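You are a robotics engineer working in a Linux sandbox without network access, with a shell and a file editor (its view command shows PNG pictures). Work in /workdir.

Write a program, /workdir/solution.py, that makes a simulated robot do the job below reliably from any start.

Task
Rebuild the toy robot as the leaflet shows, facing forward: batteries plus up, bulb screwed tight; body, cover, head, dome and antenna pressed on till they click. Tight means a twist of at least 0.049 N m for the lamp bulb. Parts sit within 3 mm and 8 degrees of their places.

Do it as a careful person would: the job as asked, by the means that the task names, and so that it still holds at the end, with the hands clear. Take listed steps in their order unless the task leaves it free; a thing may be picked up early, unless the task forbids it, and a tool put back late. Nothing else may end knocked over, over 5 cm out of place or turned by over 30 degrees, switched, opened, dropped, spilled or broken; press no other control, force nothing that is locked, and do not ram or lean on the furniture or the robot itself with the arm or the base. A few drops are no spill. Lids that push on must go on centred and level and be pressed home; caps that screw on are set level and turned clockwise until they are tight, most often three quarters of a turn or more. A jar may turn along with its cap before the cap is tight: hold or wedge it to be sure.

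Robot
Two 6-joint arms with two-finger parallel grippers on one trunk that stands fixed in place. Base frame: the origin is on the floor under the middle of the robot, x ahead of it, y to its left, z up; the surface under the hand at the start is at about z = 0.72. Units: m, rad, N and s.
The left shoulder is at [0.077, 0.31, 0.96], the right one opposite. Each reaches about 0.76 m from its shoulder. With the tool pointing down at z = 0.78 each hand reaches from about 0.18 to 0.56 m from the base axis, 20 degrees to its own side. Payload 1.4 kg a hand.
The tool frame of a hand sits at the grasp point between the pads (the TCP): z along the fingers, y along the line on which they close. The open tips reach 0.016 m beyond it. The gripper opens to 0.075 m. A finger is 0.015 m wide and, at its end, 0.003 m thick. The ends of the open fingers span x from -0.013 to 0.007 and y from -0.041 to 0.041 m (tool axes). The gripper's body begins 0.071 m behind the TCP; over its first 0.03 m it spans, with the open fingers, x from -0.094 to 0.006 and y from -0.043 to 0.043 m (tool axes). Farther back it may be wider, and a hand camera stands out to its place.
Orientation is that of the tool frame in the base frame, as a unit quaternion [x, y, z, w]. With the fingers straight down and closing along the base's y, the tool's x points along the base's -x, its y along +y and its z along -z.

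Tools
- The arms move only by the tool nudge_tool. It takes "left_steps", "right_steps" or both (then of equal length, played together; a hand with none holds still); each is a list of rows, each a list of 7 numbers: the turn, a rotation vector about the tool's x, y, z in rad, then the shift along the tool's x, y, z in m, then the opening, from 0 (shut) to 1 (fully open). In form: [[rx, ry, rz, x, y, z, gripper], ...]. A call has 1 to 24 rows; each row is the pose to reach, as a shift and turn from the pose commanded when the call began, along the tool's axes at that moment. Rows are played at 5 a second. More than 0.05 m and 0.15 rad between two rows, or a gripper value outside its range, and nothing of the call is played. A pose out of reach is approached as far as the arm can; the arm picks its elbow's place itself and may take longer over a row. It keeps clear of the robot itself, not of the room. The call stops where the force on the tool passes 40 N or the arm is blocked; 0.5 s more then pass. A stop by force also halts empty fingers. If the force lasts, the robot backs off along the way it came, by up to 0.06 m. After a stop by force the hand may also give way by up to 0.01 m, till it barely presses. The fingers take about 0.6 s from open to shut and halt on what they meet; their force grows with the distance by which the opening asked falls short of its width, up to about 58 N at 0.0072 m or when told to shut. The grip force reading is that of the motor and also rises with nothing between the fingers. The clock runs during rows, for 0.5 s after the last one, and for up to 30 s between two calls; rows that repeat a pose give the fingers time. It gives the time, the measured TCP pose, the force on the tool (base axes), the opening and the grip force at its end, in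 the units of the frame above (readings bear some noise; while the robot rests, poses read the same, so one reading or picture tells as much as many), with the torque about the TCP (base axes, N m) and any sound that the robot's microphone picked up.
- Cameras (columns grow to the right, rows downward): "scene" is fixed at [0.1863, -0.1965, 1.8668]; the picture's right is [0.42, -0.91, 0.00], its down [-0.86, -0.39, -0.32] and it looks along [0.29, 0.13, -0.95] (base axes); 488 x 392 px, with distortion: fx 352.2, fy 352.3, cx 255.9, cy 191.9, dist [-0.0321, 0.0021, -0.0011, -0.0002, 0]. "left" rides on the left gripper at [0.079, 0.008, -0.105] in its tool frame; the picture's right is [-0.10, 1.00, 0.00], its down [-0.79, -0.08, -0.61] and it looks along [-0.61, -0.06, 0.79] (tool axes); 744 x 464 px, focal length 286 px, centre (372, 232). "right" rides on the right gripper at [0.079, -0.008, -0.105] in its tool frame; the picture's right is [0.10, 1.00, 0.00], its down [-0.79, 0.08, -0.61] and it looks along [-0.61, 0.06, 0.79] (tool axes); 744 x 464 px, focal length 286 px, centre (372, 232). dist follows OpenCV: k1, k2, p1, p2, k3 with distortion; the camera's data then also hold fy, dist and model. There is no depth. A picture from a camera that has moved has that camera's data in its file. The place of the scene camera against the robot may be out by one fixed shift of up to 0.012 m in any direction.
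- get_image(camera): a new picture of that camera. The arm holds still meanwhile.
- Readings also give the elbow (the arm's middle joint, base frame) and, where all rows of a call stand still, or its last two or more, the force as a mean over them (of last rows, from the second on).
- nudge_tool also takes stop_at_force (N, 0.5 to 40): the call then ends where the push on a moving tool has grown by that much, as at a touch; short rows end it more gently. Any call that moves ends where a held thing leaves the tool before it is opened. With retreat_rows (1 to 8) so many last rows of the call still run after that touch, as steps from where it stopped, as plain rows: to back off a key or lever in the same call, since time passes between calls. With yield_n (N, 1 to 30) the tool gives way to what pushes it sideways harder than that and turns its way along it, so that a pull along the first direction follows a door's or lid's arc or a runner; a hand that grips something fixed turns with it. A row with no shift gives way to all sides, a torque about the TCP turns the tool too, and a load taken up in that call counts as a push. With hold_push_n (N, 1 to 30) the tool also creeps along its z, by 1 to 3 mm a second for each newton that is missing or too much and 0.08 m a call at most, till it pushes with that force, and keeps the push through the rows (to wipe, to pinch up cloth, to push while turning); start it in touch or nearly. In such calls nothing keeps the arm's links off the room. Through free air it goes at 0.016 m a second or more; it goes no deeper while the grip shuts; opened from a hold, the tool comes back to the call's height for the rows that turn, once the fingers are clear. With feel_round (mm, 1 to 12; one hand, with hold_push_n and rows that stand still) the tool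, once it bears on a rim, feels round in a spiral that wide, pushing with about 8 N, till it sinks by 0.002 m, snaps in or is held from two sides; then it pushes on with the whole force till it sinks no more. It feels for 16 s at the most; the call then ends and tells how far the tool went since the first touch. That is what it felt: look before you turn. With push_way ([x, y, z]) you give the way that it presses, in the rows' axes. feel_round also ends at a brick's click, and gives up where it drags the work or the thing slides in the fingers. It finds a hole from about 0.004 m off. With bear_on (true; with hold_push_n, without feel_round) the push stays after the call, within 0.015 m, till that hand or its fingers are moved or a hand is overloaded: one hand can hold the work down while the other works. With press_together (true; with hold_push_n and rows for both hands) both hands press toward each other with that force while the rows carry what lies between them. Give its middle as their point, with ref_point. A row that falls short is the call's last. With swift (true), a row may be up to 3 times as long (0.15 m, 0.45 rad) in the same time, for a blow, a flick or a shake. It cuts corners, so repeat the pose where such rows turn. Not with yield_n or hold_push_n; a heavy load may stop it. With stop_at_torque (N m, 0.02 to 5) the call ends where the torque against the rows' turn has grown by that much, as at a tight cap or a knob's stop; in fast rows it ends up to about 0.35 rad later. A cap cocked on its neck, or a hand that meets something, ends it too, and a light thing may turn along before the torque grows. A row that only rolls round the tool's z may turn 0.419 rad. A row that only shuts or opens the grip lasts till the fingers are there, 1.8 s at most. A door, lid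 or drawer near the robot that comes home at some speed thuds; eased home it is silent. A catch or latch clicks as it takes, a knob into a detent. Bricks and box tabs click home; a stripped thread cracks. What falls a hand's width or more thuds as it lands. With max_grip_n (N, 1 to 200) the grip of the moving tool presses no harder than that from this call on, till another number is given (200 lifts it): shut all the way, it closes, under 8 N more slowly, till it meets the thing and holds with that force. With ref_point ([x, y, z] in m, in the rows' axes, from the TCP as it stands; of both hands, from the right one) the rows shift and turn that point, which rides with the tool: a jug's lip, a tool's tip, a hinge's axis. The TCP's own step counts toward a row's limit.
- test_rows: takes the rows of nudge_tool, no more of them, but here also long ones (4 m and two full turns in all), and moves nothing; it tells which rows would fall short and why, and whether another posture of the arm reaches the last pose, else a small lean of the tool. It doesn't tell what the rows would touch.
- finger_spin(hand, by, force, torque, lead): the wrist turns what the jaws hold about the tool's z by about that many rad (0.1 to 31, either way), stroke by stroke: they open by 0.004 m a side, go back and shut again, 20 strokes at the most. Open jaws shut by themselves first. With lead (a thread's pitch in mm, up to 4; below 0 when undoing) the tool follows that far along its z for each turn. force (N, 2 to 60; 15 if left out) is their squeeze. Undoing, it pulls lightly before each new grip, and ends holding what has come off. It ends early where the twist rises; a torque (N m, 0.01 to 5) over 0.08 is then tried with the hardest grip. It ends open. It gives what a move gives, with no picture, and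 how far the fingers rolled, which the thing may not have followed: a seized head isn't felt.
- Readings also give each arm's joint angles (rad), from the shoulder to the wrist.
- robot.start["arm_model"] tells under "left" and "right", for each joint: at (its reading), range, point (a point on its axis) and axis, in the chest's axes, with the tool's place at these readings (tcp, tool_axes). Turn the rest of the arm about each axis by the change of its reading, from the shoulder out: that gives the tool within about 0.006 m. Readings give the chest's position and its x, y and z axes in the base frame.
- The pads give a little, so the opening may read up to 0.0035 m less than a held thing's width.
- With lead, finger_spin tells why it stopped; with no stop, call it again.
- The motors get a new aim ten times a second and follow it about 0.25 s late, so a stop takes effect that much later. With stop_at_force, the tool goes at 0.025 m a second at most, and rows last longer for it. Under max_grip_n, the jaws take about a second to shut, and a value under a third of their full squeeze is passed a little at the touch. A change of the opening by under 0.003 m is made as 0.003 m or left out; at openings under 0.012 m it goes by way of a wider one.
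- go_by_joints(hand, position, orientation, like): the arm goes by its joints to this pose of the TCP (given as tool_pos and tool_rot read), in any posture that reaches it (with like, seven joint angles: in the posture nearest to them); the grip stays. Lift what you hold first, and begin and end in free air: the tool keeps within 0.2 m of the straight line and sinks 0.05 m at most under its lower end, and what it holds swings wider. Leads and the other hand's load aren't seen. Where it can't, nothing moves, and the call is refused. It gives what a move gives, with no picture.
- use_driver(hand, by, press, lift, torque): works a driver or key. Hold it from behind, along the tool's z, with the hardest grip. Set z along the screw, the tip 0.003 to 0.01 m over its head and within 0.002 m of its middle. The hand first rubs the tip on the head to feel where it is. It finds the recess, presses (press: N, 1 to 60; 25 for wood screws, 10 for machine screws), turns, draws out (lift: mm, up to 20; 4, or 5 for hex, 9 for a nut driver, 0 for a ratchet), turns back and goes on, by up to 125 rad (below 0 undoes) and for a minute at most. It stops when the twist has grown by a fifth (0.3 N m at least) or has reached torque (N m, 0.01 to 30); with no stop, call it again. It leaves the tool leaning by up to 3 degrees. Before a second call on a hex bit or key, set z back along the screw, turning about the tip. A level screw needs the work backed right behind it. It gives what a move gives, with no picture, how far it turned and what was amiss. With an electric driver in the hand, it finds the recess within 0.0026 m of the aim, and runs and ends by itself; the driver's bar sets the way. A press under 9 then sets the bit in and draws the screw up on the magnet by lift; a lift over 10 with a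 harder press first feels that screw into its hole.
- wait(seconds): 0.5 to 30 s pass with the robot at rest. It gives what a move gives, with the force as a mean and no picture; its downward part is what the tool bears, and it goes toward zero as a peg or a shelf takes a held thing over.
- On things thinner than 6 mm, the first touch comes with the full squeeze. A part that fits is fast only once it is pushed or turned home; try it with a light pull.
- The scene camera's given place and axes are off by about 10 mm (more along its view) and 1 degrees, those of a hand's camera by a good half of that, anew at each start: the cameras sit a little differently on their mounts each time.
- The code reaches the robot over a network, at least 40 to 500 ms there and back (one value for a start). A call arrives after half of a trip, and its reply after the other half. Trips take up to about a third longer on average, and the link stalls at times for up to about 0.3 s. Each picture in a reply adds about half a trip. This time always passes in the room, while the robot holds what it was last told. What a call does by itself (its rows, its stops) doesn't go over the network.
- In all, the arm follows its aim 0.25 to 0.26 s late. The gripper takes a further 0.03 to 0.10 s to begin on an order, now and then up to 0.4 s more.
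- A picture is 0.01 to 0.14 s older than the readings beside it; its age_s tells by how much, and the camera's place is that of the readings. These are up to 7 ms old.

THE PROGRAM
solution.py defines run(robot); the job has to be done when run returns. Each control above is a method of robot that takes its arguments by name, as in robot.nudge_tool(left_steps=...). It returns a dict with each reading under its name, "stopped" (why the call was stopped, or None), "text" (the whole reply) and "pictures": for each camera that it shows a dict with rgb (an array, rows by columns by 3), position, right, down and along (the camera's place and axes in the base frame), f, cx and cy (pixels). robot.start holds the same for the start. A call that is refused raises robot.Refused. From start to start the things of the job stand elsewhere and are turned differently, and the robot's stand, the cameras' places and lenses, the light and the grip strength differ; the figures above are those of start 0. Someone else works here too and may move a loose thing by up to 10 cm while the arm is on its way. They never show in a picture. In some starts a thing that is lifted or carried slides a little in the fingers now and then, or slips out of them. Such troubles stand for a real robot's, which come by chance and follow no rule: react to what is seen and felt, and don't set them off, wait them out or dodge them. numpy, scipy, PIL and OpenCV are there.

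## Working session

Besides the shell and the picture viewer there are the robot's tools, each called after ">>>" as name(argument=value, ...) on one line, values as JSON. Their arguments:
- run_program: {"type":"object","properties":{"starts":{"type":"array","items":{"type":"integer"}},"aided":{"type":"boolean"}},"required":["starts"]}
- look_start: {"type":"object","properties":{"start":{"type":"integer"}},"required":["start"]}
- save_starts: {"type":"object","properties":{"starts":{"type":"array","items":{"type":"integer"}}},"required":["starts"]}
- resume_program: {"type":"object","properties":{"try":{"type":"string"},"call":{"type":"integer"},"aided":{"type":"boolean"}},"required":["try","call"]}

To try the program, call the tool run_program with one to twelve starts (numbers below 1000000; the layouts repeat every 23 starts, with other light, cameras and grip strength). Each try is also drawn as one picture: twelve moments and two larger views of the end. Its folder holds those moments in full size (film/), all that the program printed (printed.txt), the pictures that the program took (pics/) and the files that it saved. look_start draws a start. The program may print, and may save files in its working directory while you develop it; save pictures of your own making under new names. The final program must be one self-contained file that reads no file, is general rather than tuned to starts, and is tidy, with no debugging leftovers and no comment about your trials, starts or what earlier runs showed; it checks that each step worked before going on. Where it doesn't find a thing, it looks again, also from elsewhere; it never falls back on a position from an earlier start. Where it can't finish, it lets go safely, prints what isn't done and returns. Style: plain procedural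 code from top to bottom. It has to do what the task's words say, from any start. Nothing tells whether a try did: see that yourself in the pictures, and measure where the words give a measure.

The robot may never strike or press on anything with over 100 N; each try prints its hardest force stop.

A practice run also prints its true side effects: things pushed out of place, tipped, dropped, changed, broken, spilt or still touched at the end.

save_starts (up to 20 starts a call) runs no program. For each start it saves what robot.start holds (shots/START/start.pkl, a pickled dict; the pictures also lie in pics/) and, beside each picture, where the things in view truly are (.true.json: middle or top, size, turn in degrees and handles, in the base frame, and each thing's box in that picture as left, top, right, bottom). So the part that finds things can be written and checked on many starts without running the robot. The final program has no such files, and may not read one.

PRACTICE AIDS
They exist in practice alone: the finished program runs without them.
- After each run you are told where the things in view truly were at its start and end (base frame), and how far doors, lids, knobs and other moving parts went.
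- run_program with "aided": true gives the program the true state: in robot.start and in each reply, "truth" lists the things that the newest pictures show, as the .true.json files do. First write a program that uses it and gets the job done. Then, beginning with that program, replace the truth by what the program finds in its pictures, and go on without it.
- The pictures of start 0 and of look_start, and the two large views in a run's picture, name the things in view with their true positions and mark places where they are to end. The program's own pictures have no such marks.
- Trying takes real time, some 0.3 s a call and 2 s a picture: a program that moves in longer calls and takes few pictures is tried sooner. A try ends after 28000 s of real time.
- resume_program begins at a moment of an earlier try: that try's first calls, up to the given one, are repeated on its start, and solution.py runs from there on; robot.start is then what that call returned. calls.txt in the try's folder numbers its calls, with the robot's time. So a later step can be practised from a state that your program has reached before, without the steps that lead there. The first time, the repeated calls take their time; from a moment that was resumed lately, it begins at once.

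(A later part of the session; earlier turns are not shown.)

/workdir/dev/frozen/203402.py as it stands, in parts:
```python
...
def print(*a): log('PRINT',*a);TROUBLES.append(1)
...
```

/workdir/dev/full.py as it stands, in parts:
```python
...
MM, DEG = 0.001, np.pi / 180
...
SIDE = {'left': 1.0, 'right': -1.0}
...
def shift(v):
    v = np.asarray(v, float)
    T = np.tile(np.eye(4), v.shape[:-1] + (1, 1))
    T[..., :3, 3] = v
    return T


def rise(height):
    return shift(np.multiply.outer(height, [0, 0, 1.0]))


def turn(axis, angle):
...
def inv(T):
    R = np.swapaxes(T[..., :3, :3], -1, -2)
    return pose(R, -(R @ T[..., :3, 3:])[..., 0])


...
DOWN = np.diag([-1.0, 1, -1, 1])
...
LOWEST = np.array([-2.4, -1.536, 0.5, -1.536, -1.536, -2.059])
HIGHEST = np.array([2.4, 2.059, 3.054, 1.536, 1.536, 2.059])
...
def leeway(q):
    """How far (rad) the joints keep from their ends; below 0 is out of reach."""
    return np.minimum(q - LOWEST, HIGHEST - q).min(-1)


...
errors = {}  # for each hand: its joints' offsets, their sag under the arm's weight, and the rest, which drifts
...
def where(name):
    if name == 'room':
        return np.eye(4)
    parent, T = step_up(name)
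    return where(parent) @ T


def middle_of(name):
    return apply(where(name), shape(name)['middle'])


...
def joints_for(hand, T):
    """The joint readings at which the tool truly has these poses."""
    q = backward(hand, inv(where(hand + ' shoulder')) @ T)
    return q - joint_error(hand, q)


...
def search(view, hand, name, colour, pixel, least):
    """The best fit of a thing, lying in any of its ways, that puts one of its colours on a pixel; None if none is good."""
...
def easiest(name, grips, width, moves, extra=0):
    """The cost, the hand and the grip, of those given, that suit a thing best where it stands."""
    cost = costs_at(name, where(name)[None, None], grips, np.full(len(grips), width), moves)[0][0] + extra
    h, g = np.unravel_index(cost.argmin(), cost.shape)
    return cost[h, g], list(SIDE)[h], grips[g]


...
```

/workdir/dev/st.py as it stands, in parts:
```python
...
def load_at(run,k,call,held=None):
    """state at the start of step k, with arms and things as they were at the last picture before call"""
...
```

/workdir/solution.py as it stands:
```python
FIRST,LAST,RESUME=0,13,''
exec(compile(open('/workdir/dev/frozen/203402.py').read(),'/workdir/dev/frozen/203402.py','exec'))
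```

```bash
cd /workdir; sed -n 40,330p src/g_sight.py
```

```text
def evidence(found):
    return (found['score'] - 0.4) * found['shown']


def weigh_rivals(view, name, found, others, rivals):
    """Tries a fit's lookalikes, given as pairs of turn and lag. Gives the best fit and, if that is the same, the rivals still in the race."""
    prior = adjoint(shift(shape(name)['middle'])) @ spread(4, 4) @ adjoint(shift(-shape(name)['middle']))
    fits = [fit(view, shape(name), found['pose'] @ S, prior, others) for S in [np.eye(4)] + [S for S, _ in rivals]]
    lags = [lag + evidence(fits[0]) - evidence(other) for (_, lag), other in zip(rivals, fits[1:])]
    if min(lags, default=0) < -1:
        return fits[1 + np.argmin(lags)], None
    return found, [(S, lag) for (S, _), lag in zip(rivals, lags) if lag < 5 + 0.15 * evidence(fits[0])]


def screens_for(eye, name, point, radius):
    """The grippers and the things that may hide a ball from a camera's pose."""
    screens = [(gripper_screens(round(arms[hand]['width'] / MM)), inv(where(hand)) @ eye, 1 * MM) for hand in SIDE]
    ray = point - eye[:3, 3]
    for other in known():
        to = middle_of(other) - eye[:3, 3]
        nearest = np.clip(to @ ray / (ray @ ray), 0, 1) * ray
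        if other != name and np.linalg.norm(to - nearest) < radius + shape(other)['radius']:
            screens.append((shape(other)['screens'], inv(where(other)) @ eye, -0.7 * MM))
    return screens


def believe(view, model, T, J, found, coarseness=0.25):
    """Hands a fit to the filter. However many edges it rests on, it is good only to a part of a pixel."""
    point = apply(found['pose'], model['middle'])
    pixel, ray = coarseness * point[2] / view['f'], unit(apply(inv(found['pose']), np.zeros(3)) - model['middle'])
    A = adjoint(shift(model['middle']))
    floor = np.diag([model['radius'] ** -2] * 3 + [1.0] * 3)
    floor[3:, 3:] += np.outer(ray, ray) * (point[2] / model['radius']) ** 2
    soften = np.linalg.inv(np.eye(6) + found['information'] @ A @ floor @ A.T * pixel ** 2) * ramp(found['score'], 0.3, 0.8) ** 2
    learn(J, soften @ found['information'], soften @ (found['pull'] + found['information'] @ untwist(inv(T) @ found['pose'])))


def fit_near(view, model, T, prior, others):
    """Fits a model that is expected at T, sliding it into place first where that is in doubt."""
    A = adjoint(shift(-model['middle']))
    about = A @ prior @ A.T
    scale = view['f'] / apply(T, model['middle'])[2]
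    aside = scale * np.sqrt(np.trace((T[:3, :3] @ about[3:, 3:] @ T[:3, :3].T)[:2, :2]))
    turned = scale * model['radius'] * np.sqrt(np.trace(about[:3, :3]) / 6)
    starts = [T] * int(aside < 4) + [start for _, start in slide(view, model, T, 3 * aside + 4, others, 2) if aside > 1.5]
    widths = [width for width in (6, 4) if width < 2 * turned] + [2.5, 1.4, 0.8]
    return max((fit(view, model, start, prior, others, T, widths) for start in starts or [T]), key=lambda found: found['score'])


def might_move(name):
    """What has moved if a thing is not in its place, and by what covariance. A part that is home goes with the whole toy."""
    frame = frames[name]
    if frame['on'] != 'room' and frame.get('home'):
        return might_move(frame['on'])
    flat = np.array([0.02, 0.02, 1]) if frame['resting'] else np.ones(3)
    return name, spread_about(where(name), shape(name)['middle'], 5 * flat, 5 * flat[[2, 2, 0]])


def screens_round(hand, name):
    return screens_for(where(hand + ' camera'), name, middle_of(name), shape(name)['radius'])


def sight(view, hand, name):
    """Corrects a thing's place by a picture. Gives how well it showed, or None if too little of it is in view."""
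    model, frame = shape(name), frames[name]
    T, J = relative(hand + ' camera', name)
    if apply(T, model['middle'])[2] < 0.04:
        return None
    others = screens_round(hand, name)
    shown = outline(view, model, T, others)[2].sum()
    if shown < 9 or shown < 0.25 * outline(view | dict(centre=view['size'] * 5, size=view['size'] * 10), model, T)[2].sum():
        return None
    prior = J @ now['P'] @ J.T + spread(0.1, 0.1)
    found = fit_near(view, model, T, prior, others)
    if frame['on'] != 'room' and not frame.get('home'):
        found['score'] = found['edges']
    elif found['score'] < SURE and (shown > 50 or not frame.get('home')):
        mover, moved = might_move(name)
        second = fit_near(view, model, T, prior + J[:, SPAN[mover]] @ moved @ J[:, SPAN[mover]].T, others)
        if second['score'] > max(FOUND, found['score'] + max(0.07, 3 / shown)) and second['shown'] > 0.7 * shown:
            found = second
            loosen(mover, moved * max(1, angle_of(inv(T) @ found['pose']) / (8 * DEG)) ** 2)
    frame['misses'] = (frame['misses'] + 1) * (found['score'] < 0.45)
    frame['trust'] = 0 if frame['misses'] else max(frame['trust'], quality(found))
    frame['best'] = max(frame['best'], frame['trust'])
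    if frame['misses']:
        return found['score']
    if frame.get('rivals') and 'step' not in frame:
        found, frame['rivals'] = weigh_rivals(view, name, found, others, frame['rivals'])
        if frame['rivals'] is None:
            adopt(view, hand, name, found, frame['on'])
            return found['score']
    believe(view, model, T, J, found)
    rest_on_ground(name)
    return found['score']


def try_poses(name, views, poses):
    """Tries other poses of a thing against the pictures of one or both hands at once, and goes on with one that suits them clearly better."""
    model, before, results = shape(name), beliefs(), []
    screens = {hand: screens_for(where(hand + ' camera'), name, middle_of(name), 2.5 * model['radius']) for hand in views}
    eyes = {hand: inv(where(hand + ' camera')) @ where(frames[name]['on']) for hand in views}
    rough = [sum(score for hand, view in views.items() for score, _ in slide(view, model, eyes[hand] @ T, 4, screens[hand])) for T in poses]
    for k in [None, *np.argsort(rough)[::-1][:4 + len(poses) // 150]]:
        go_back_to(*before)
        if k is not None:
            put(name, poses[k])
            loosen(name, play_in_jaws(name, 5, 2.5) if frames[name]['on'] in SIDE else spread(0.7, [0.4, 0.4, 1.5]))
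        fits, P = {}, now['P'].copy()
        for widths in [(4, 2.5, 1.4)] * (k is not None) + [(2.5, 1.4, 0.8), (1.4, 0.8)]:
            now['P'] = P.copy()
            for hand, view in views.items():
                T, J = relative(hand + ' camera', name)
                fits[hand] = fit(view, model, T, J @ now['P'] @ J.T + spread(0.1, 0.1), screens[hand], None, widths)
                if fits[hand]['shown']:
                    believe(view, model, T, J, fits[hand] | dict(score=SURE))
        weights = np.minimum([found['shown'] for found in fits.values()], 60)
        score = weights @ [found['edges'] for found in fits.values()] / (weights.sum() + 4)
        results.append((score + 0.05, before) if k is None else (score, (P, *beliefs()[1:])))
    go_back_to(*max(results, key=lambda result: result[0])[1])


def other_poses(name, far):
    """Where a part may have got to, by a little or by much: between the pads if it is held, else along the way into its seat."""
    frame = frames[name]
    if frame['on'] not in SIDE:
        return seat_of(frame['step']) @ rise(np.arange(0, ENTRY[kind_of(name)] + 2 if far else 9, 2) * MM)
    points = [TIPS + (x, 0, z) for x in np.array([-3.5, 0, 3.5]) * MM for z in np.array([-3.5, 0, 3.5]) * MM]
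    if far:
        skin = apply(frame['pose'], shape(name)['skin'][:, :3])
        faces = skin[np.abs(np.abs(skin[:, 1]) - frame['width'] / 2) < 2.5 * MM] * [1, 0, 1]
        points += list(np.unique(np.round(faces / 0.006), axis=0) * 0.006)
    angles = np.arange(-180, 180, 12) if far else np.array([-7, 0, 7])
    return [shift(TIPS) @ R @ shift(-point) @ frame['pose'] for R in turn(1, angles * DEG) for point in points[::len(points) // 70 + 1]]


def sight_part(name, views, doubted=False):
    """Corrects the pose of a part that is held or has just been put in, searching ever wider if need be. Gives how well it showed at best."""
    for far in (None, False, True)[doubted:]:
        if far is not None:
            try_poses(name, views, other_poses(name, far))
        before = beliefs()
        scores = [score for hand, view in views.items() for score in [sight(view, hand, name)] if score is not None]
        if not scores or far or (min(scores) > 0.66 if far is None else max(scores) > 0.6):
            break
        go_back_to(*before)
    frames[name]['misses'] = int(max(scores, default=1) < 0.5)
    return max(scores, default=0.0)


def ground_under(points):
    """The height of the table or of the foam under each point."""
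    height = np.full(len(points), TABLE)
    for foam in set(FOAMS) & set(frames):
        height[(np.abs(apply(inv(where(foam)), points)[:, :2]) < [0.1, 0.095]).all(1)] = TABLE + 0.016
    return height


def rest_on_ground(name):
    """Once a thing is seen to lie flat on the table or on foam, tells the filter that it does so exactly."""
    frame, kind, T = frames[name], kind_of(name), where(name)
    if frame['on'] != 'room' or frame['resting']:
        return
    middle, corners = middle_of(name), apply(T, shape(name)['corners'])
    ground = np.full(1, TABLE) if name in FOAMS else ground_under(corners + 0.004 * unit(corners - middle))
    for way in WAYS[kind]:
        flat = lying(kind, way)
        up = flat[2, :3] if kind not in ROUND else np.r_[np.linalg.norm(flat[2, :2]) * unit(T[2, :2]), flat[2, 2]]
        tilt = np.cross(T[:3, :3] @ up, [0, 0, 1])
        height = ground[0] + apply(flat, shape(name)['middle'])[2]
        sunk = ground[0] > TABLE and way == UP and kind in ('battery', 'panel', 'bulb', 'arm')
        if np.ptp(ground) == 0 and not sunk and T[2, :3] @ up > np.cos(8 * DEG) and abs(height - middle[2]) < (0.03 if name in FOAMS else 0.008):
            wanted = shift([*middle[:2], height]) @ twist([*tilt, 0, 0, 0]) @ shift(-middle) @ T
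            slack = 3 if kind in ROUND and way != UP else 0.15
            assume('room', name, wanted, shape(name)['middle'], [slack, slack, 1e3], [1e4, 1e4, 0.4])
            frame['resting'] = True


def ray_point(view, eye, pixel, height):
    """Where a pixel's ray meets a height, and at what depth."""
    ray = eye[:3, :3] @ np.r_[(pixel - view['centre']) / view['f'], 1]
    depth = (height - eye[2, 3]) / min(ray[2], -1e-6)
    return eye[:3, 3] + depth * ray, depth


def loose_patches(view, hand, colour, least, most):
    """The pixels in the middle of those patches of a colour on the table that no known thing accounts for."""
    eye, mask = where(hand + ' camera'), (view['colours'][COLOURS.index(colour)] > 128).astype(np.uint8)
    plain = colour in ('stripe', 'glass', 'cream')
    covers = [(gripper_screens(round(arms[h]['width'] / MM)), where(h)) for h in SIDE if plain or h == hand]
    covers += [(shape(name)['screens'], where(name)) for name in known() if ('step' in frames[name] or not frames[name]['misses'])
               and (colour == 'glass' if name in FOAMS else plain or COLOURS.index(colour) in shape(name)['skin'][:, 6])]
    covers += [(shape('shop')['screens'], now['shop'])] if 'shop' in now else []
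    for screens, T in covers:
        for corners in screens['corners']:
            corners = apply(inv(eye) @ T, corners)
            if corners[:, 2].min() > 0.01:
                ring = cv2.convexHull(np.round(project(view, corners)).astype(np.int32))
                cv2.polylines(cv2.fillConvexPoly(mask, ring, 0), [ring], True, 0, 7)
    mask = cv2.morphologyEx(mask, cv2.MORPH_OPEN if colour == 'glass' else cv2.MORPH_CLOSE, np.ones((13 if colour == 'stripe' else 5,) * 2, np.uint8))
    _, _, boxes, pixels = cv2.connectedComponentsWithStats(mask)
    patches = []
    for area, pixel in sorted(zip(boxes[1:, 4], pixels[1:]), key=lambda patch: -patch[0])[:40]:
        point, depth = ray_point(view, eye, pixel, TABLE + 0.025)
        area *= (depth / view['f'] / MM) ** 2 * depth / np.linalg.norm(point - eye[:3, 3])
        if least < area < most and 0.19 < point[0] < 0.78 and abs(point[1]) < 0.68 and depth < 0.45:
            patches.append(pixel)
    return patches[:5]


def search(view, hand, name, colour, pixel, least):
    """The best fit of a thing, lying in any of its ways, that puts one of its colours on a pixel; None if none is good."""
    kind, model, eye = kind_of(name), shape(name), where(hand + ' camera')
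    point, depth = ray_point(view, eye, pixel, TABLE + 0.025)
    others = screens_for(eye, name, point, 1.5 * model['radius'])
    size = model['radius'] * view['f'] / depth
    telling, tries = model['skin'][model['skin'][:, 6] == COLOURS.index(colour)], []
    for way in WAYS[kind]:
        for T in rise(TABLE + 0.008 * (kind != 'base')) @ headings(kind, way, 15) @ lying(kind, way):
            facing = np.maximum(telling[:, 3:6] @ T[:3, :3].T @ unit(eye[:3, 3] - point), 0) + 1e-6
            spot = apply(T, facing @ telling[:, :3] / facing.sum())
            tries += slide(view, model, inv(eye) @ shift(ray_point(view, eye, pixel, spot[2])[0] - spot) @ T, 0.55 * size + 4, others[:2])
    tries = sorted(tries, key=lambda pair: -pair[0])[:5]
    tries += [(1, inv(eye) @ where(foam) @ shift(np.multiply(berth, MM))) for kept, foam, berth in BERTHS if kept == kind and foam in frames]
    fits, centre = [], shift(model['middle'])
    for score, T in tries:
        for step in (14 * DEG, 14 * DEG, 7 * DEG) * (kind in ('head', 'body', 'dome')):
            turns = [T @ centre @ turn(axis, s * step) @ inv(centre) for axis in range(3) for s in BOTH]
            score, T = max([(score, T)] + [pair for U in turns for pair in slide(view, model, U, 6, others[:2])], key=lambda pair: pair[0])
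        prior = spread_about(eye @ T, model['middle'], 8, 12)
        found = fit(view, model, T, prior, others, None, [w for w in (6, 4) if w < size / 10] + [2.5, 2, 1.4, 0.8])
        points, colours, _ = skin_points(view, model, found['pose'], others, None)
        off = np.linalg.norm(project(view, apply(found['pose'], points[colours == COLOURS.index(colour)])) - pixel, axis=1)
        fits += [found] * int(off.min(initial=1e3) < 0.45 * size and quality(found) > least)
    return max(fits, key=evidence, default=None)


def search_round(view, hand, name):
    """The best fit of a thing that lies as it did, but has been shifted or turned on the table; None if none is good."""
    model, eye, middle, tries = shape(name), where(hand + ' camera'), middle_of(name), []
    lowest = apply(where(name), model['corners'])[:, 2].min()
    others = screens_for(eye, name, middle, 0.15)
    for x, y in itertools.product(np.arange(-3, 4) * 0.033, repeat=2):
        point = middle + [x, y, 0]
        point[2] += ground_under(point[None])[0] - lowest if name not in FOAMS else 0
        depth = apply(inv(eye), point)[2]
        for R in turn(2, np.array([0, -20, 20]) * DEG)[:(1 if kind_of(name) in ('battery', 'dome') else 3) * (0.05 < depth < 0.4)]:
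            tries += slide(view, model, inv(eye) @ shift(point) @ R @ shift(-middle) @ where(name), 0.022 * view['f'] / depth, others)
    fits = [fit(view, model, T, spread_about(eye @ T, model['middle'], [4, 4, 12], 10), others, None, (4, 2.5, 2, 1.4, 0.8))
            for _, T in sorted(tries, key=lambda pair: -pair[0])[:4]]
    return max([found for found in fits if quality(found) > 0.68], key=evidence, default=None)


def quality(found):
    return found['score'] * found['shown'] / (found['shown'] + 3)


def adopt(view, hand, name, found, parent='room'):
    """Takes a thing that a search has found into the filter."""
    eye, rivals = where(hand + ' camera'), [(S, 0) for S in lookalikes(kind_of(name))]
    others = screens_for(eye, name, apply(eye @ found['pose'], shape(name)['middle']), shape(name)['radius'])
    found, left = weigh_rivals(view, name, found, others, rivals)
    enter(name, 'room', eye @ found['pose'], spread_about(eye @ found['pose'], shape(name)['middle'], 15, 40))
    frames[name].update(rivals=rivals if left is None else left, trust=quality(found), best=quality(found))
    believe(view, shape(name), *relative(hand + ' camera', name), found)
    move_onto(parent, name)
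    rest_on_ground(name)
    if name == 'rack':
        now.setdefault('shop', where(name))


def credible(name, found, hand):
    """Whether a fit lies where nothing else is known to be and, unless it is very good, not far from where the thing was once clearly seen."""
    middle = apply(where(hand + ' camera') @ found['pose'], shape(name)['middle'])
    firm = [other for other in known() if other != name and ('step' in frames[other] or trust_in(other) > 0.7)]
    strayed = frames.get(name, {}).get('best', 0) > 0.7 and np.linalg.norm(middle - middle_of(name)) > 0.13
    return all(np.linalg.norm(middle - middle_of(other)) > 0.013 for other in firm) and (quality(found) > 0.7 or not strayed)


def loose(kind):
    return [name for name in riding('room') if kind_of(name) == kind and 'step' not in frames[name]]


def spot_things(view, hand):
    """Searches a picture for all that is missing, the large things first."""
    for name in riding('room'):
        found = frames[name]['misses'] and frames[name]['best'] > 0.65 and 'step' not in frames[name] and search_round(view, hand, name)
        if found and credible(name, found, hand):
            adopt(view, hand, name, found)
```

```bash
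cd /workdir; export OMP_NUM_THREADS=1 OPENBLAS_NUM_THREADS=1; cat > tmp/a.py <<'E'
exec(open('dev/st.py').read())
import re
for run in ['023_start30','023_start42','023_start47','023_start54','023_start62','022_start3','022_start4','022_start9','022_start11','022_start20']:
    log=open(f'runs/{run}/log.txt').read();m=re.search(r'\[(\d+) \d+s\] +screw_tight',log)
    if not m: continue
    load_at(run,11,int(m.group(1)));name='bulb';half=.9
    grips=rise(0.0305) @ turn(2, np.arange(0, 360, 15) * DEG) @ DOWN @ shift([1.5 * MM, 0, 0])
    rolls = where(name) @ turn(2, np.array([-half, half])) @ inv(where(name))
    out=[]
    for h in SIDE:
        T=where(name)@grips
        L=np.array([leeway(joints_for(h,S)) for S in (T,T@rise(-0.03),rolls[0]@T,rolls[1]@T)]);k=L.min(0).argmax()
        out.append(f'{h} {L[:,k].round(2)} j{np.minimum(joints_for(h,T[k]@rise(-.03))-LOWEST,HIGHEST-joints_for(h,T[k]@rise(-.03))).argmin()} off4 {np.degrees(errors[h+" offset"][3]):.1f}')
    print(run,np.round(middle_of(name)*1e3),easiest(name,grips,.0146,rolls)[:2],out)
E
python tmp/a.py | sed 's/np.float[0-9]*//g'
```

```text
023_start30 [322. -39. 941.] ((inf), 'left') ['left [ 0.04 -0.11 -0.02 -0.09] j3 off4 -0.8', 'right [ 0.11 -0.01  0.06  0.02] j3 off4 -2.5']
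023_start42 [322. -42. 942.] ((0.6629876), 'right') ['left [ 0.08 -0.08 -0.1  -0.08] j3 off4 2.1', 'right [0.18 0.05 0.18 0.13] j3 off4 2.3']
023_start47 [325. -41. 941.] ((0.13657464), 'right') ['left [ 0.07 -0.08  0.07 -0.05] j3 off4 0.8', 'right [0.27 0.14 0.23 0.32] j3 off4 4.3']
023_start54 [315. -36. 941.] ((0.6494977), 'right') ['left [-0.02 -0.18 -0.22 -0.13] j3 off4 -3.0', 'right [0.18 0.05 0.15 0.13] j3 off4 0.7']
023_start62 [318. -40. 941.] ((0.79175913), 'right') ['left [ 0.06 -0.09 -0.08 -0.1 ] j3 off4 0.1', 'right [0.16 0.04 0.18 0.11] j3 off4 -1.2']
022_start3 [323. -47. 941.] ((0.44969833), 'right') ['left [-0.32 -0.37 -0.33 -0.33] j3 off4 -3.6', 'right [0.21 0.08 0.16 0.25] j3 off4 3.3']
022_start4 [320. -46. 941.] ((0.9203869), 'right') ['left [ 0.03 -0.13 -0.19 -0.15] j3 off4 0.2', 'right [0.15 0.02 0.19 0.11] j3 off4 0.9']
022_start9 [320. -44. 941.] ((0.54396695), 'right') ['left [ 0.03 -0.13 -0.14 -0.17] j3 off4 0.3', 'right [0.19 0.07 0.17 0.15] j3 off4 -0.5']
022_start11 [319. -41. 941.] ((0.42843705), 'right') ['left [ 0.04 -0.12  0.07 -0.11] j3 off4 1.3', 'right [0.21 0.08 0.2  0.16] j3 off4 2.5']
022_start20 [317. -46. 941.] ((0.60737866), 'right') ['left [ 0.05 -0.12  0.01 -0.12] j3 off4 1.6', 'right [0.18 0.06 0.17 0.13] j3 off4 -0.2']
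```

```bash
cd /workdir; cp -r src dev/src_023; cat dev/ed.py; cat dev/mk.sh; cat dev/harness.py | head -120
```

```text
import re
def sub(f,a,b,c=1):
    f='/workdir/src/'+[x for x in __import__('os').listdir('/workdir/src') if x.startswith(f)][0]
    s=open(f).read(); assert s.count(a)>=1,(f,a); assert c==0 or s.count(a)==1,('many',f,a); open(f,'w').write(s.replace(a,b))
def redef(f,name,text):
    f='/workdir/src/'+[x for x in __import__('os').listdir('/workdir/src') if x.startswith(f)][0]
    s=open(f).read(); m=re.search(r'^def '+name+r'\(.*?(?=\n\n\n|\Z)',s,re.S|re.M); assert m,name
    t=text.strip('\n')
    open(f,'w').write((s[:m.start()]+t+s[m.end():] if t else s[:m.start()]+s[m.end():].lstrip('\n')).rstrip('\n')+'\n')
# usage: mk.sh FIRST LAST [state file]   -> dev solution.py (frozen copy of the code)
cd /workdir; python build.py; n=$(date +%H%M%S); mkdir -p dev/frozen; cat dev/full.py dev/tools.py dev/harness.py $EXTRA > dev/frozen/$n.py
echo "FIRST,LAST,RESUME=$1,$2,'$3'
exec(compile(open('/workdir/dev/frozen/$n.py').read(),'/workdir/dev/frozen/$n.py','exec'))" > solution.py
python -m py_compile dev/frozen/$n.py
"""dev harness: logging, checkpoints, overlays.  exec'd after full.py and tools.py.  FIRST/LAST step, RESUME=(folder, step) set before."""
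import traceback,builtins,resource
LOG=open('log.txt','w',buffering=1);REC=[];CALLS=[0];TRUTH={};LASTPIC={};DEPTH=[0]
def log(*a): builtins.print(f"[{CALLS[0]} {now['reply'].get('t',0):.0f}s]"+' '*DEPTH[0],*a,file=LOG)
TROUBLES=[]
def print(*a): log('PRINT',*a);TROUBLES.append(1)
def fm(v): return '['+' '.join('%.1f'%x for x in np.r_[np.array(v[:3])/DEG,np.array(v[3:])/MM])+']'
def lean(T): return np.degrees(np.arccos(np.clip(-T[2,2],-1,1)))
class Proxy:
    def __init__(s,robot): s.robot=robot;s.Refused=robot.Refused;s.start=robot.start
    def __getattr__(s,n):
        def f(**k):
            before={h:(arms[h]['aim'].copy(),arms[h]['q'].copy(),arms[h]['bias'].copy()) for h in arms}
            try: r=getattr(s.robot,n)(**k)
            except s.Refused as e: log('REFUSED',n,e);raise
            CALLS[0]+=1
            if n=='get_image':
                LASTPIC[k['camera']]=r['pictures'][k['camera']]['rgb']
                TRUTH['now']=truth_list(r.get('truth'))
            REC.append((CALLS[0],n,k,{a:b for a,b in r.items() if a not in('pictures','text')},before,WHO[-1]))
            keys=('t:','left_','right_','chest','left joints','right joints')
            extra=[l for l in r['text'].split('\n') if l.strip() and not l.startswith(keys)]
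            if extra and n!='get_image': log('TEXT',n,' / '.join(extra)[:400])
            return r
        return f
WHO=['']
def wrap(fname,after=None,before=None):
    f=globals()[fname]
    def g(*a,**k):
        if before: log(fname,before(*a,**k))
        WHO.append(fname);DEPTH[0]+=bool(before)
        try: r=f(*a,**k)
        finally: WHO.pop();DEPTH[0]-=bool(before)
        if after: log(fname+':',after(r,*a,**k))
        return r
    globals()[fname]=g
def vs_truth(n):
    c=[t for t in TRUTH.get('now',[]) if t[0]==kind_of(n)]
    if not c or n not in frames: return ''
    t=min(c,key=lambda t:np.linalg.norm(t[1]-middle_of(n)));y,tl=yaw_tilt(where(n))
    return f"est {np.round(middle_of(n)*1e3).astype(int).tolist()} y{y:.0f} t{tl:.0f} true {np.round(t[1]*1e3).astype(int).tolist()} y{t[2]:.0f} t{t[3]:.0f}"
_take_view=take_view;LASTVIEW={}
def take_view(h):
    v=_take_view(h);LASTVIEW[h]=dict(f=v['f'],centre=v['centre'],size=v['size'],call=CALLS[0]);v['scores']={};return v
SNAP={}
def snap(r,h,names=None):
    SNAP[LASTVIEW[h]['call']]=(h,LASTVIEW[h],{n:where(n) for n in known()+['left','right','left camera','right camera']},{x:arms[x]['width'] for x in SIDE},r)
    return f"{h[0]} "+' '.join(f'{n}={v:.2f}' for n,v in r.items() if v)
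wrap('look',snap)
_sight=sight
def sight(v,h,n):
    r=_sight(v,h,n);v['scores'][n]=r or 0;return r
_sight_part=sight_part
def sight_part(n,views,*a):
    r=_sight_part(n,views,*a)
    log('look:',' | '.join(snap(v['scores'],h) for h,v in views.items()));return r
_try_poses=try_poses
def try_poses(n,views,poses):
    T=frames[n]['pose'];_try_poses(n,views,poses);c=shift(shape(n)['middle'])
    if frames[n]['pose'] is not T: log('try_poses',n,len(poses),'moved',fm(untwist(inv(T@c)@frames[n]['pose']@c)))
wrap('adopt',lambda r,v,h,n,f,*a:f"{n} q{quality(f):.2f} rivals {len(frames[n]['rivals'])} {vs_truth(n)}")
wrap('inspect',lambda r,n:f"{n} {r} doubt {doubt_of(n)*1e3:.1f} rivals {len(frames[n].get('rivals') or [])} {vs_truth(n)}",lambda n:n)
wrap('plan',lambda r,n,*a:r and f"{n} cost {r['cost']:.1f} {r['hand']} w{r['width']*1e3:.0f} lean {lean(where(n)@r['turn']@r['grip']):.0f}>{lean(r['target']@r['grip']):.0f} last {r['last']} to {np.round(r['target'][:3,3],3)} pad {np.round(r['grip'][:3,3]*1e3)}")
wrap('take_hold',lambda r,n,h,g,w:f"width {arms[h]['width']*1e3:.1f}/{w*1e3:.1f} force {now['reply'][h+'_finger_force']} off {fm(untwist(frames[n]['pose']@g))}",lambda n,*a:n)
_check_hold=check_hold
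def check_hold(n):
    T=frames[n]['pose'];r=_check_hold(n);log('check_hold',n,'%.2f'%r,'moved',fm(untwist(shift(-TIPS)@frames[n]['pose']@inv(T)@shift(TIPS))),'w%.1f'%(arms[frames[n]['on']]['width']*1e3),vs_truth(n));return r
wrap('glide',lambda r,h,T,*a,**k:fm(miss_of(h,T,TIPS))+f" F{now['reply'][h+'_ft_force']}")
_bring=bring
def bring(h,T,p,*a):
    m=miss_of(h,T,p);n=CALLS[0];WHO.append('bring');DEPTH[0]+=1
    try: _bring(h,T,p,*a)
    finally: WHO.pop();DEPTH[0]-=1
    if CALLS[0]>n: log('bring',CALLS[0]-n,fm(m),'>',fm(miss_of(h,T,p)))
wrap('inch')
wrap('go');wrap('aim_camera',lambda r,h,p,*a,**k:f"{h} dist {np.linalg.norm(where(h+' camera')[:3,3]-p.mean(0)):.3f} tilt {np.degrees(np.arccos(unit(where(h+' camera')[:3,3]-p.mean(0))[2])):.0f}")
wrap('look_at_toy',lambda r,n,s,*a:f"off {fm(off_seat(n,s))} s{r:.2f} doubt {doubt_of(n,s[1])*1e3:.2f}")
wrap('dip',lambda r,h,p,d:f"{d*1e3:.1f} z {apply(where(h),p)[2]*1e3:.1f} F{now['reply'][h+'_ft_force']}")
wrap('press',lambda r,h,p,f,*a:f"{f} at {np.round(apply(where(h),p)*1e3,1)} lean {lean(where(h)):.1f} F{now['reply'][h+'_ft_force']}")
wrap('turn_toy',lambda r:vs_truth('base'),lambda:'')
wrap('twist_bulb',lambda r,h,n,a:f"{r} T{now['reply'][h+'_wrist_torque']} grip {now['reply'][h+'_finger_force']} {vs_truth(n)}")
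for _n in ('put_down','put_in','let_go','put_back'): wrap(_n,lambda r,n,*a:vs_truth(n),lambda n,*a:n)
for _n in ('survey','recover','review','press_on_top','press_by_grip','stand_clear'): wrap(_n,None,lambda *a:'')
for _n in ('lead_in','lower_in','screw_tight','finish','make_way','locate'): wrap(_n,lambda r,*a:r,lambda *a:'')
wrap('way_out',lambda r,n:r and f"{n} -> {r[0]} "+(f"{r[1][1]} way {np.round(r[1][3],2)} travel {r[1][4]*1e3:.0f} cost {r[1][0]:.1f}" if r[1] else 'aside'))
wrap('shove',lambda r,n,*a:vs_truth(n),lambda n,*a:n+' '+vs_truth(n))
wrap('push_along',lambda r,h,g,w:fm(miss_of(h,g,TIPS_END))+f" F{now['reply'][h+'_ft_force']}")
def save(tag):
    pickle.dump((CALLS[0],{k:v for k,v in now.items() if k not in('robot','reply')},arms,frames,errors),open(f'state_{tag}.pkl','wb'))
def restore(robot,path):
    CALLS[0],n,a,f,e=pickle.load(open(path,'rb'));now.clear();now.update(n,robot=robot,reply=robot.start);arms.update(a);frames.clear();frames.update(f);errors.update(e)
    for k in dict(trying=[],failed=[]): now.setdefault(k,[])
    for fr in frames.values():
        for k,v in dict(fumbles=0,resting=False,rivals=[],home='step' in fr).items(): fr.setdefault(k,v)
    for h in SIDE: arms[h].setdefault('drag',np.zeros((2,6)));arms[h].setdefault('trail',[]);now['clicked']=False;now.setdefault('worker','left')
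class Enough(Exception): pass
_do_step=do_step;SUMMARY=[]
def do_step(step,*a):
    i=STEPS.index(step)
    if i<FIRST: return True
    if i>LAST: raise Enough
    save(i);log('======== STEP',i,step);c=CALLS[0];t=now['reply']['t'] if 't' in now['reply'] else 0
    r=_do_step(step,*a);SUMMARY.append(f"{step[0][:3]}{'' if r else '!'}{CALLS[0]-c}{'*'*len(TROUBLES)}");TROUBLES.clear();save(i+1)
    return r
_run=run
def run(robot):
    global begin,calibrate_camera,survey
    try:
        if RESUME:
            keep=survey
            def once(): globals()['survey']=keep
            begin=lambda r:restore(r,RESUME.replace('*',os.getcwd().split('start')[-1]));calibrate_camera=lambda h:None;survey=once
        _run(Proxy(robot))
    except Enough: pass
    except Exception: log(traceback.format_exc());builtins.print(traceback.format_exc()[-300:])
    finally:
        pickle.dump((REC,SNAP),open('rec.pkl','wb'))
        builtins.print(*SUMMARY,'cpu%.0f'%time.process_time(),'mem%d'%(resource.getrusage(0).ru_maxrss/1e3))
```

```bash
cd /workdir; sed -n 330,445p src/g_sight.py
```

```text
            adopt(view, hand, name, found)
    for kind, colour, least, most, score in TELLS:
        names = [name for name in PARTS if kind_of(name) == kind and (name not in frames or name in loose(kind))]
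        for pixel in loose_patches(view, hand, colour, least, most) if names else []:
            name = min(names, key=trust_in)
            found = trust_in(name) < 0.72 and search(view, hand, name, colour, pixel, max(score, trust_in(name) + 0.02))
            if found and credible(name, found, hand):
                adopt(view, hand, name, found)
        for name, foam, berth in [(name, foam, berth) for kept, foam, berth in BERTHS for name in names if kept == kind]:
            if not trust_in(foam) and trust_in(name) and where(name)[2, 2] > 0.9:
                eye, T = where(hand + ' camera'), where(name) @ shift(np.multiply(berth, -MM))
                others = screens_for(eye, foam, T[:3, 3], shape(foam)['radius'])
                found = fit_near(view, shape(foam), inv(eye) @ T, spread_about(T, np.multiply(berth, MM), 4, 6), others)
                if found['score'] > 0.7 and found['shown'] > 35:
                    adopt(view, hand, foam, found)
                    frames[name]['pose'] = where(foam) @ shift(np.multiply(berth, MM))
                    disturb(name, 4, 6)
                    sight(view, hand, name)


def trust_in(name):
    """How well a thing has shown at best; nought if it has not been found, or was not where it should have shown."""
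    return frames[name]['trust'] if name in frames else 0


def take_view(hand):
    picture = now['robot'].get_image(camera=hand)['pictures'][hand]
    gain = wood_balance(picture['rgb'])
    arms[hand]['gain'] = arms[hand]['gain'] if gain is None else gain
    return make_view(picture, arms[hand]['gain'])


def look(hand, names=None):
    """Takes a picture and corrects these things' places by it, or all places, and searches it for what is missing."""
    view = take_view(hand)
    scores = {name: sight(view, hand, name) or 0.0 for name in names or known() if name in frames}
    if names is None or 0 < scores[names[0]] < 0.45:
        spot_things(view, hand)
    return scores


def sight_fingers(view, hand):
    """Finds from the fingers in its picture how a camera sits on its hand."""
    model = finger_model(arms[hand]['width'] / MM)
    T, J = relative(hand + ' camera', hand)
    prior = J @ now['P'] @ J.T + spread(0.1, 0.1)
    starts = [pair for depth in np.arange(-15, 16, 5) * MM for pair in slide(view, model, rise(depth) @ T, 70)]
    fits = [fit(view, model, start, prior, (), T, (4, 2.5, 1.4, 0.8)) for start in [T] + [s for _, s in sorted(starts, key=lambda pair: -pair[0])[:3]]]
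    found = max(fits, key=lambda f: f['edges'])
    if found['edges'] > 0.6:
        believe(view, model, T, J, found, 1.0)
    return found['edges'] > 0.6


def viewpoints(hand, points, distance, tilt, across):
    """Joint angles, the best first, for a camera to see these points from about this far and this many degrees off the vertical."""
    target, other = points.mean(0), OTHER[hand]
    grid = np.meshgrid(np.arange(-180, 180, 15), np.arange(10, 81, 10), np.array([0.88, 1, 1.15, 1.35, 1.6, 2]) * distance)
    azimuth, slope, far = (values.ravel() for values in grid)
    gaze = shift(target) @ turn(2, azimuth * DEG) @ turn(1, np.pi - slope * DEG) @ rise(-far)
    screens = [(shape(name)['screens'], inv(where(name))) for name in known() if np.linalg.norm(middle_of(name) - target) < 0.25]
    screens += [(gripper_screens(round(arms[other]['width'] / MM)), inv(where(other)))] * bool(riding(other))
    unseen = [np.any([hidden(some, apply(T, point), apply(T, gaze[:, :3, 3]), -1.5 * MM) for some, T in screens] + [far < 0], 0) for point in points]
    cost = 2.5 * np.mean(unseen, 0) + ((slope - tilt) / 35) ** 2 + 2 * np.abs(np.log(far / distance))
    cost += 0 if across is None else 2 * (gaze[:, :3, 2] @ unit(across)) ** 2
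    roll, aside = (values.ravel() for values in np.meshgrid(np.arange(-90, 91, 22.5), (-30, 0, 30)))
    eyes = gaze[:, None] @ (turn(2, (roll + 90) * DEG) @ turn(1, aside * DEG) @ turn(0, -23 * DEG))
    q = joints_for(hand, eyes.reshape(-1, 4, 4) @ inv(frames[hand + ' camera']['pose']))
    cost = (cost[:, None] + (roll / 200) ** 2 + (aside / 70) ** 2).ravel() + 0.7 * travel_of(q, arms[hand]['q'])
    return q[leeway(q) > 0.08][np.argsort(cost[leeway(q) > 0.08])]


def aim_camera(hand, points, distance, tilt, across=None, beside=None):
    """Takes a camera to a viewpoint, looking across a given way if it can and clear of the other arm at the joint angles beside it."""
    choices = viewpoints(hand, points, distance, tilt, across)
    for _ in range(12):
        clear = []
        while len(choices) and not np.any(clear):
            choices = choices[len(clear):]
            q = choices[:80]
            gaps = [gap_to_arm(OTHER[hand], other, all_balls(hand, q)) for other in beside or []] + [gap_at(hand, q, False)] if len(q) else [[]]
            clear = np.min(gaps, 0) > 0.018
        if not np.any(clear):
            break
        choices = choices[np.argmax(clear):]
        try:
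            return go(hand, choices[0], beside=beside)
        except RuntimeError:
            choices = choices[travel_of(choices, choices[0]) > 0.07]
    raise RuntimeError(f'the {hand} camera has no view of the place')


def calibrate_camera(hand):
    """Shows the camera its own fingers, at two openings, against the bare table."""
    for place in ([0.31, 0.43, 0.87], [0.29, 0.33, 0.87], [0.33, 0.5, 0.87]):
        go(hand, backward(hand, shift(np.multiply(place, [1, SIDE[hand], 1])) @ DOWN))
        seen = []
        for opening in (75, 30):
            set_jaws(hand, opening * MM)
            seen.append(sight_fingers(take_view(hand), hand))
        set_jaws(hand, 75 * MM)
        if all(seen):
            return
    raise RuntimeError(f'the {hand} camera does not show its fingers')


def lookouts(hand, swings):
    """Joint angles from which a camera sees the middle, the far and the near part of the table, at these swings of the arm."""
    poses = []
    for out, height, lean in ((0.45, 0.90, 18), (0.53, 0.89, 32), (0.33, 0.91, 6)):
        poses += [shift(shoulder(hand) * [1, 1, 0]) @ turn(2, swing * DEG) @ shift([out, 0, height]) @ turn(1, -lean * DEG) @ DOWN for swing in swings]
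        swings = swings[::-1]
    return joints_for(hand, np.array(poses))
```

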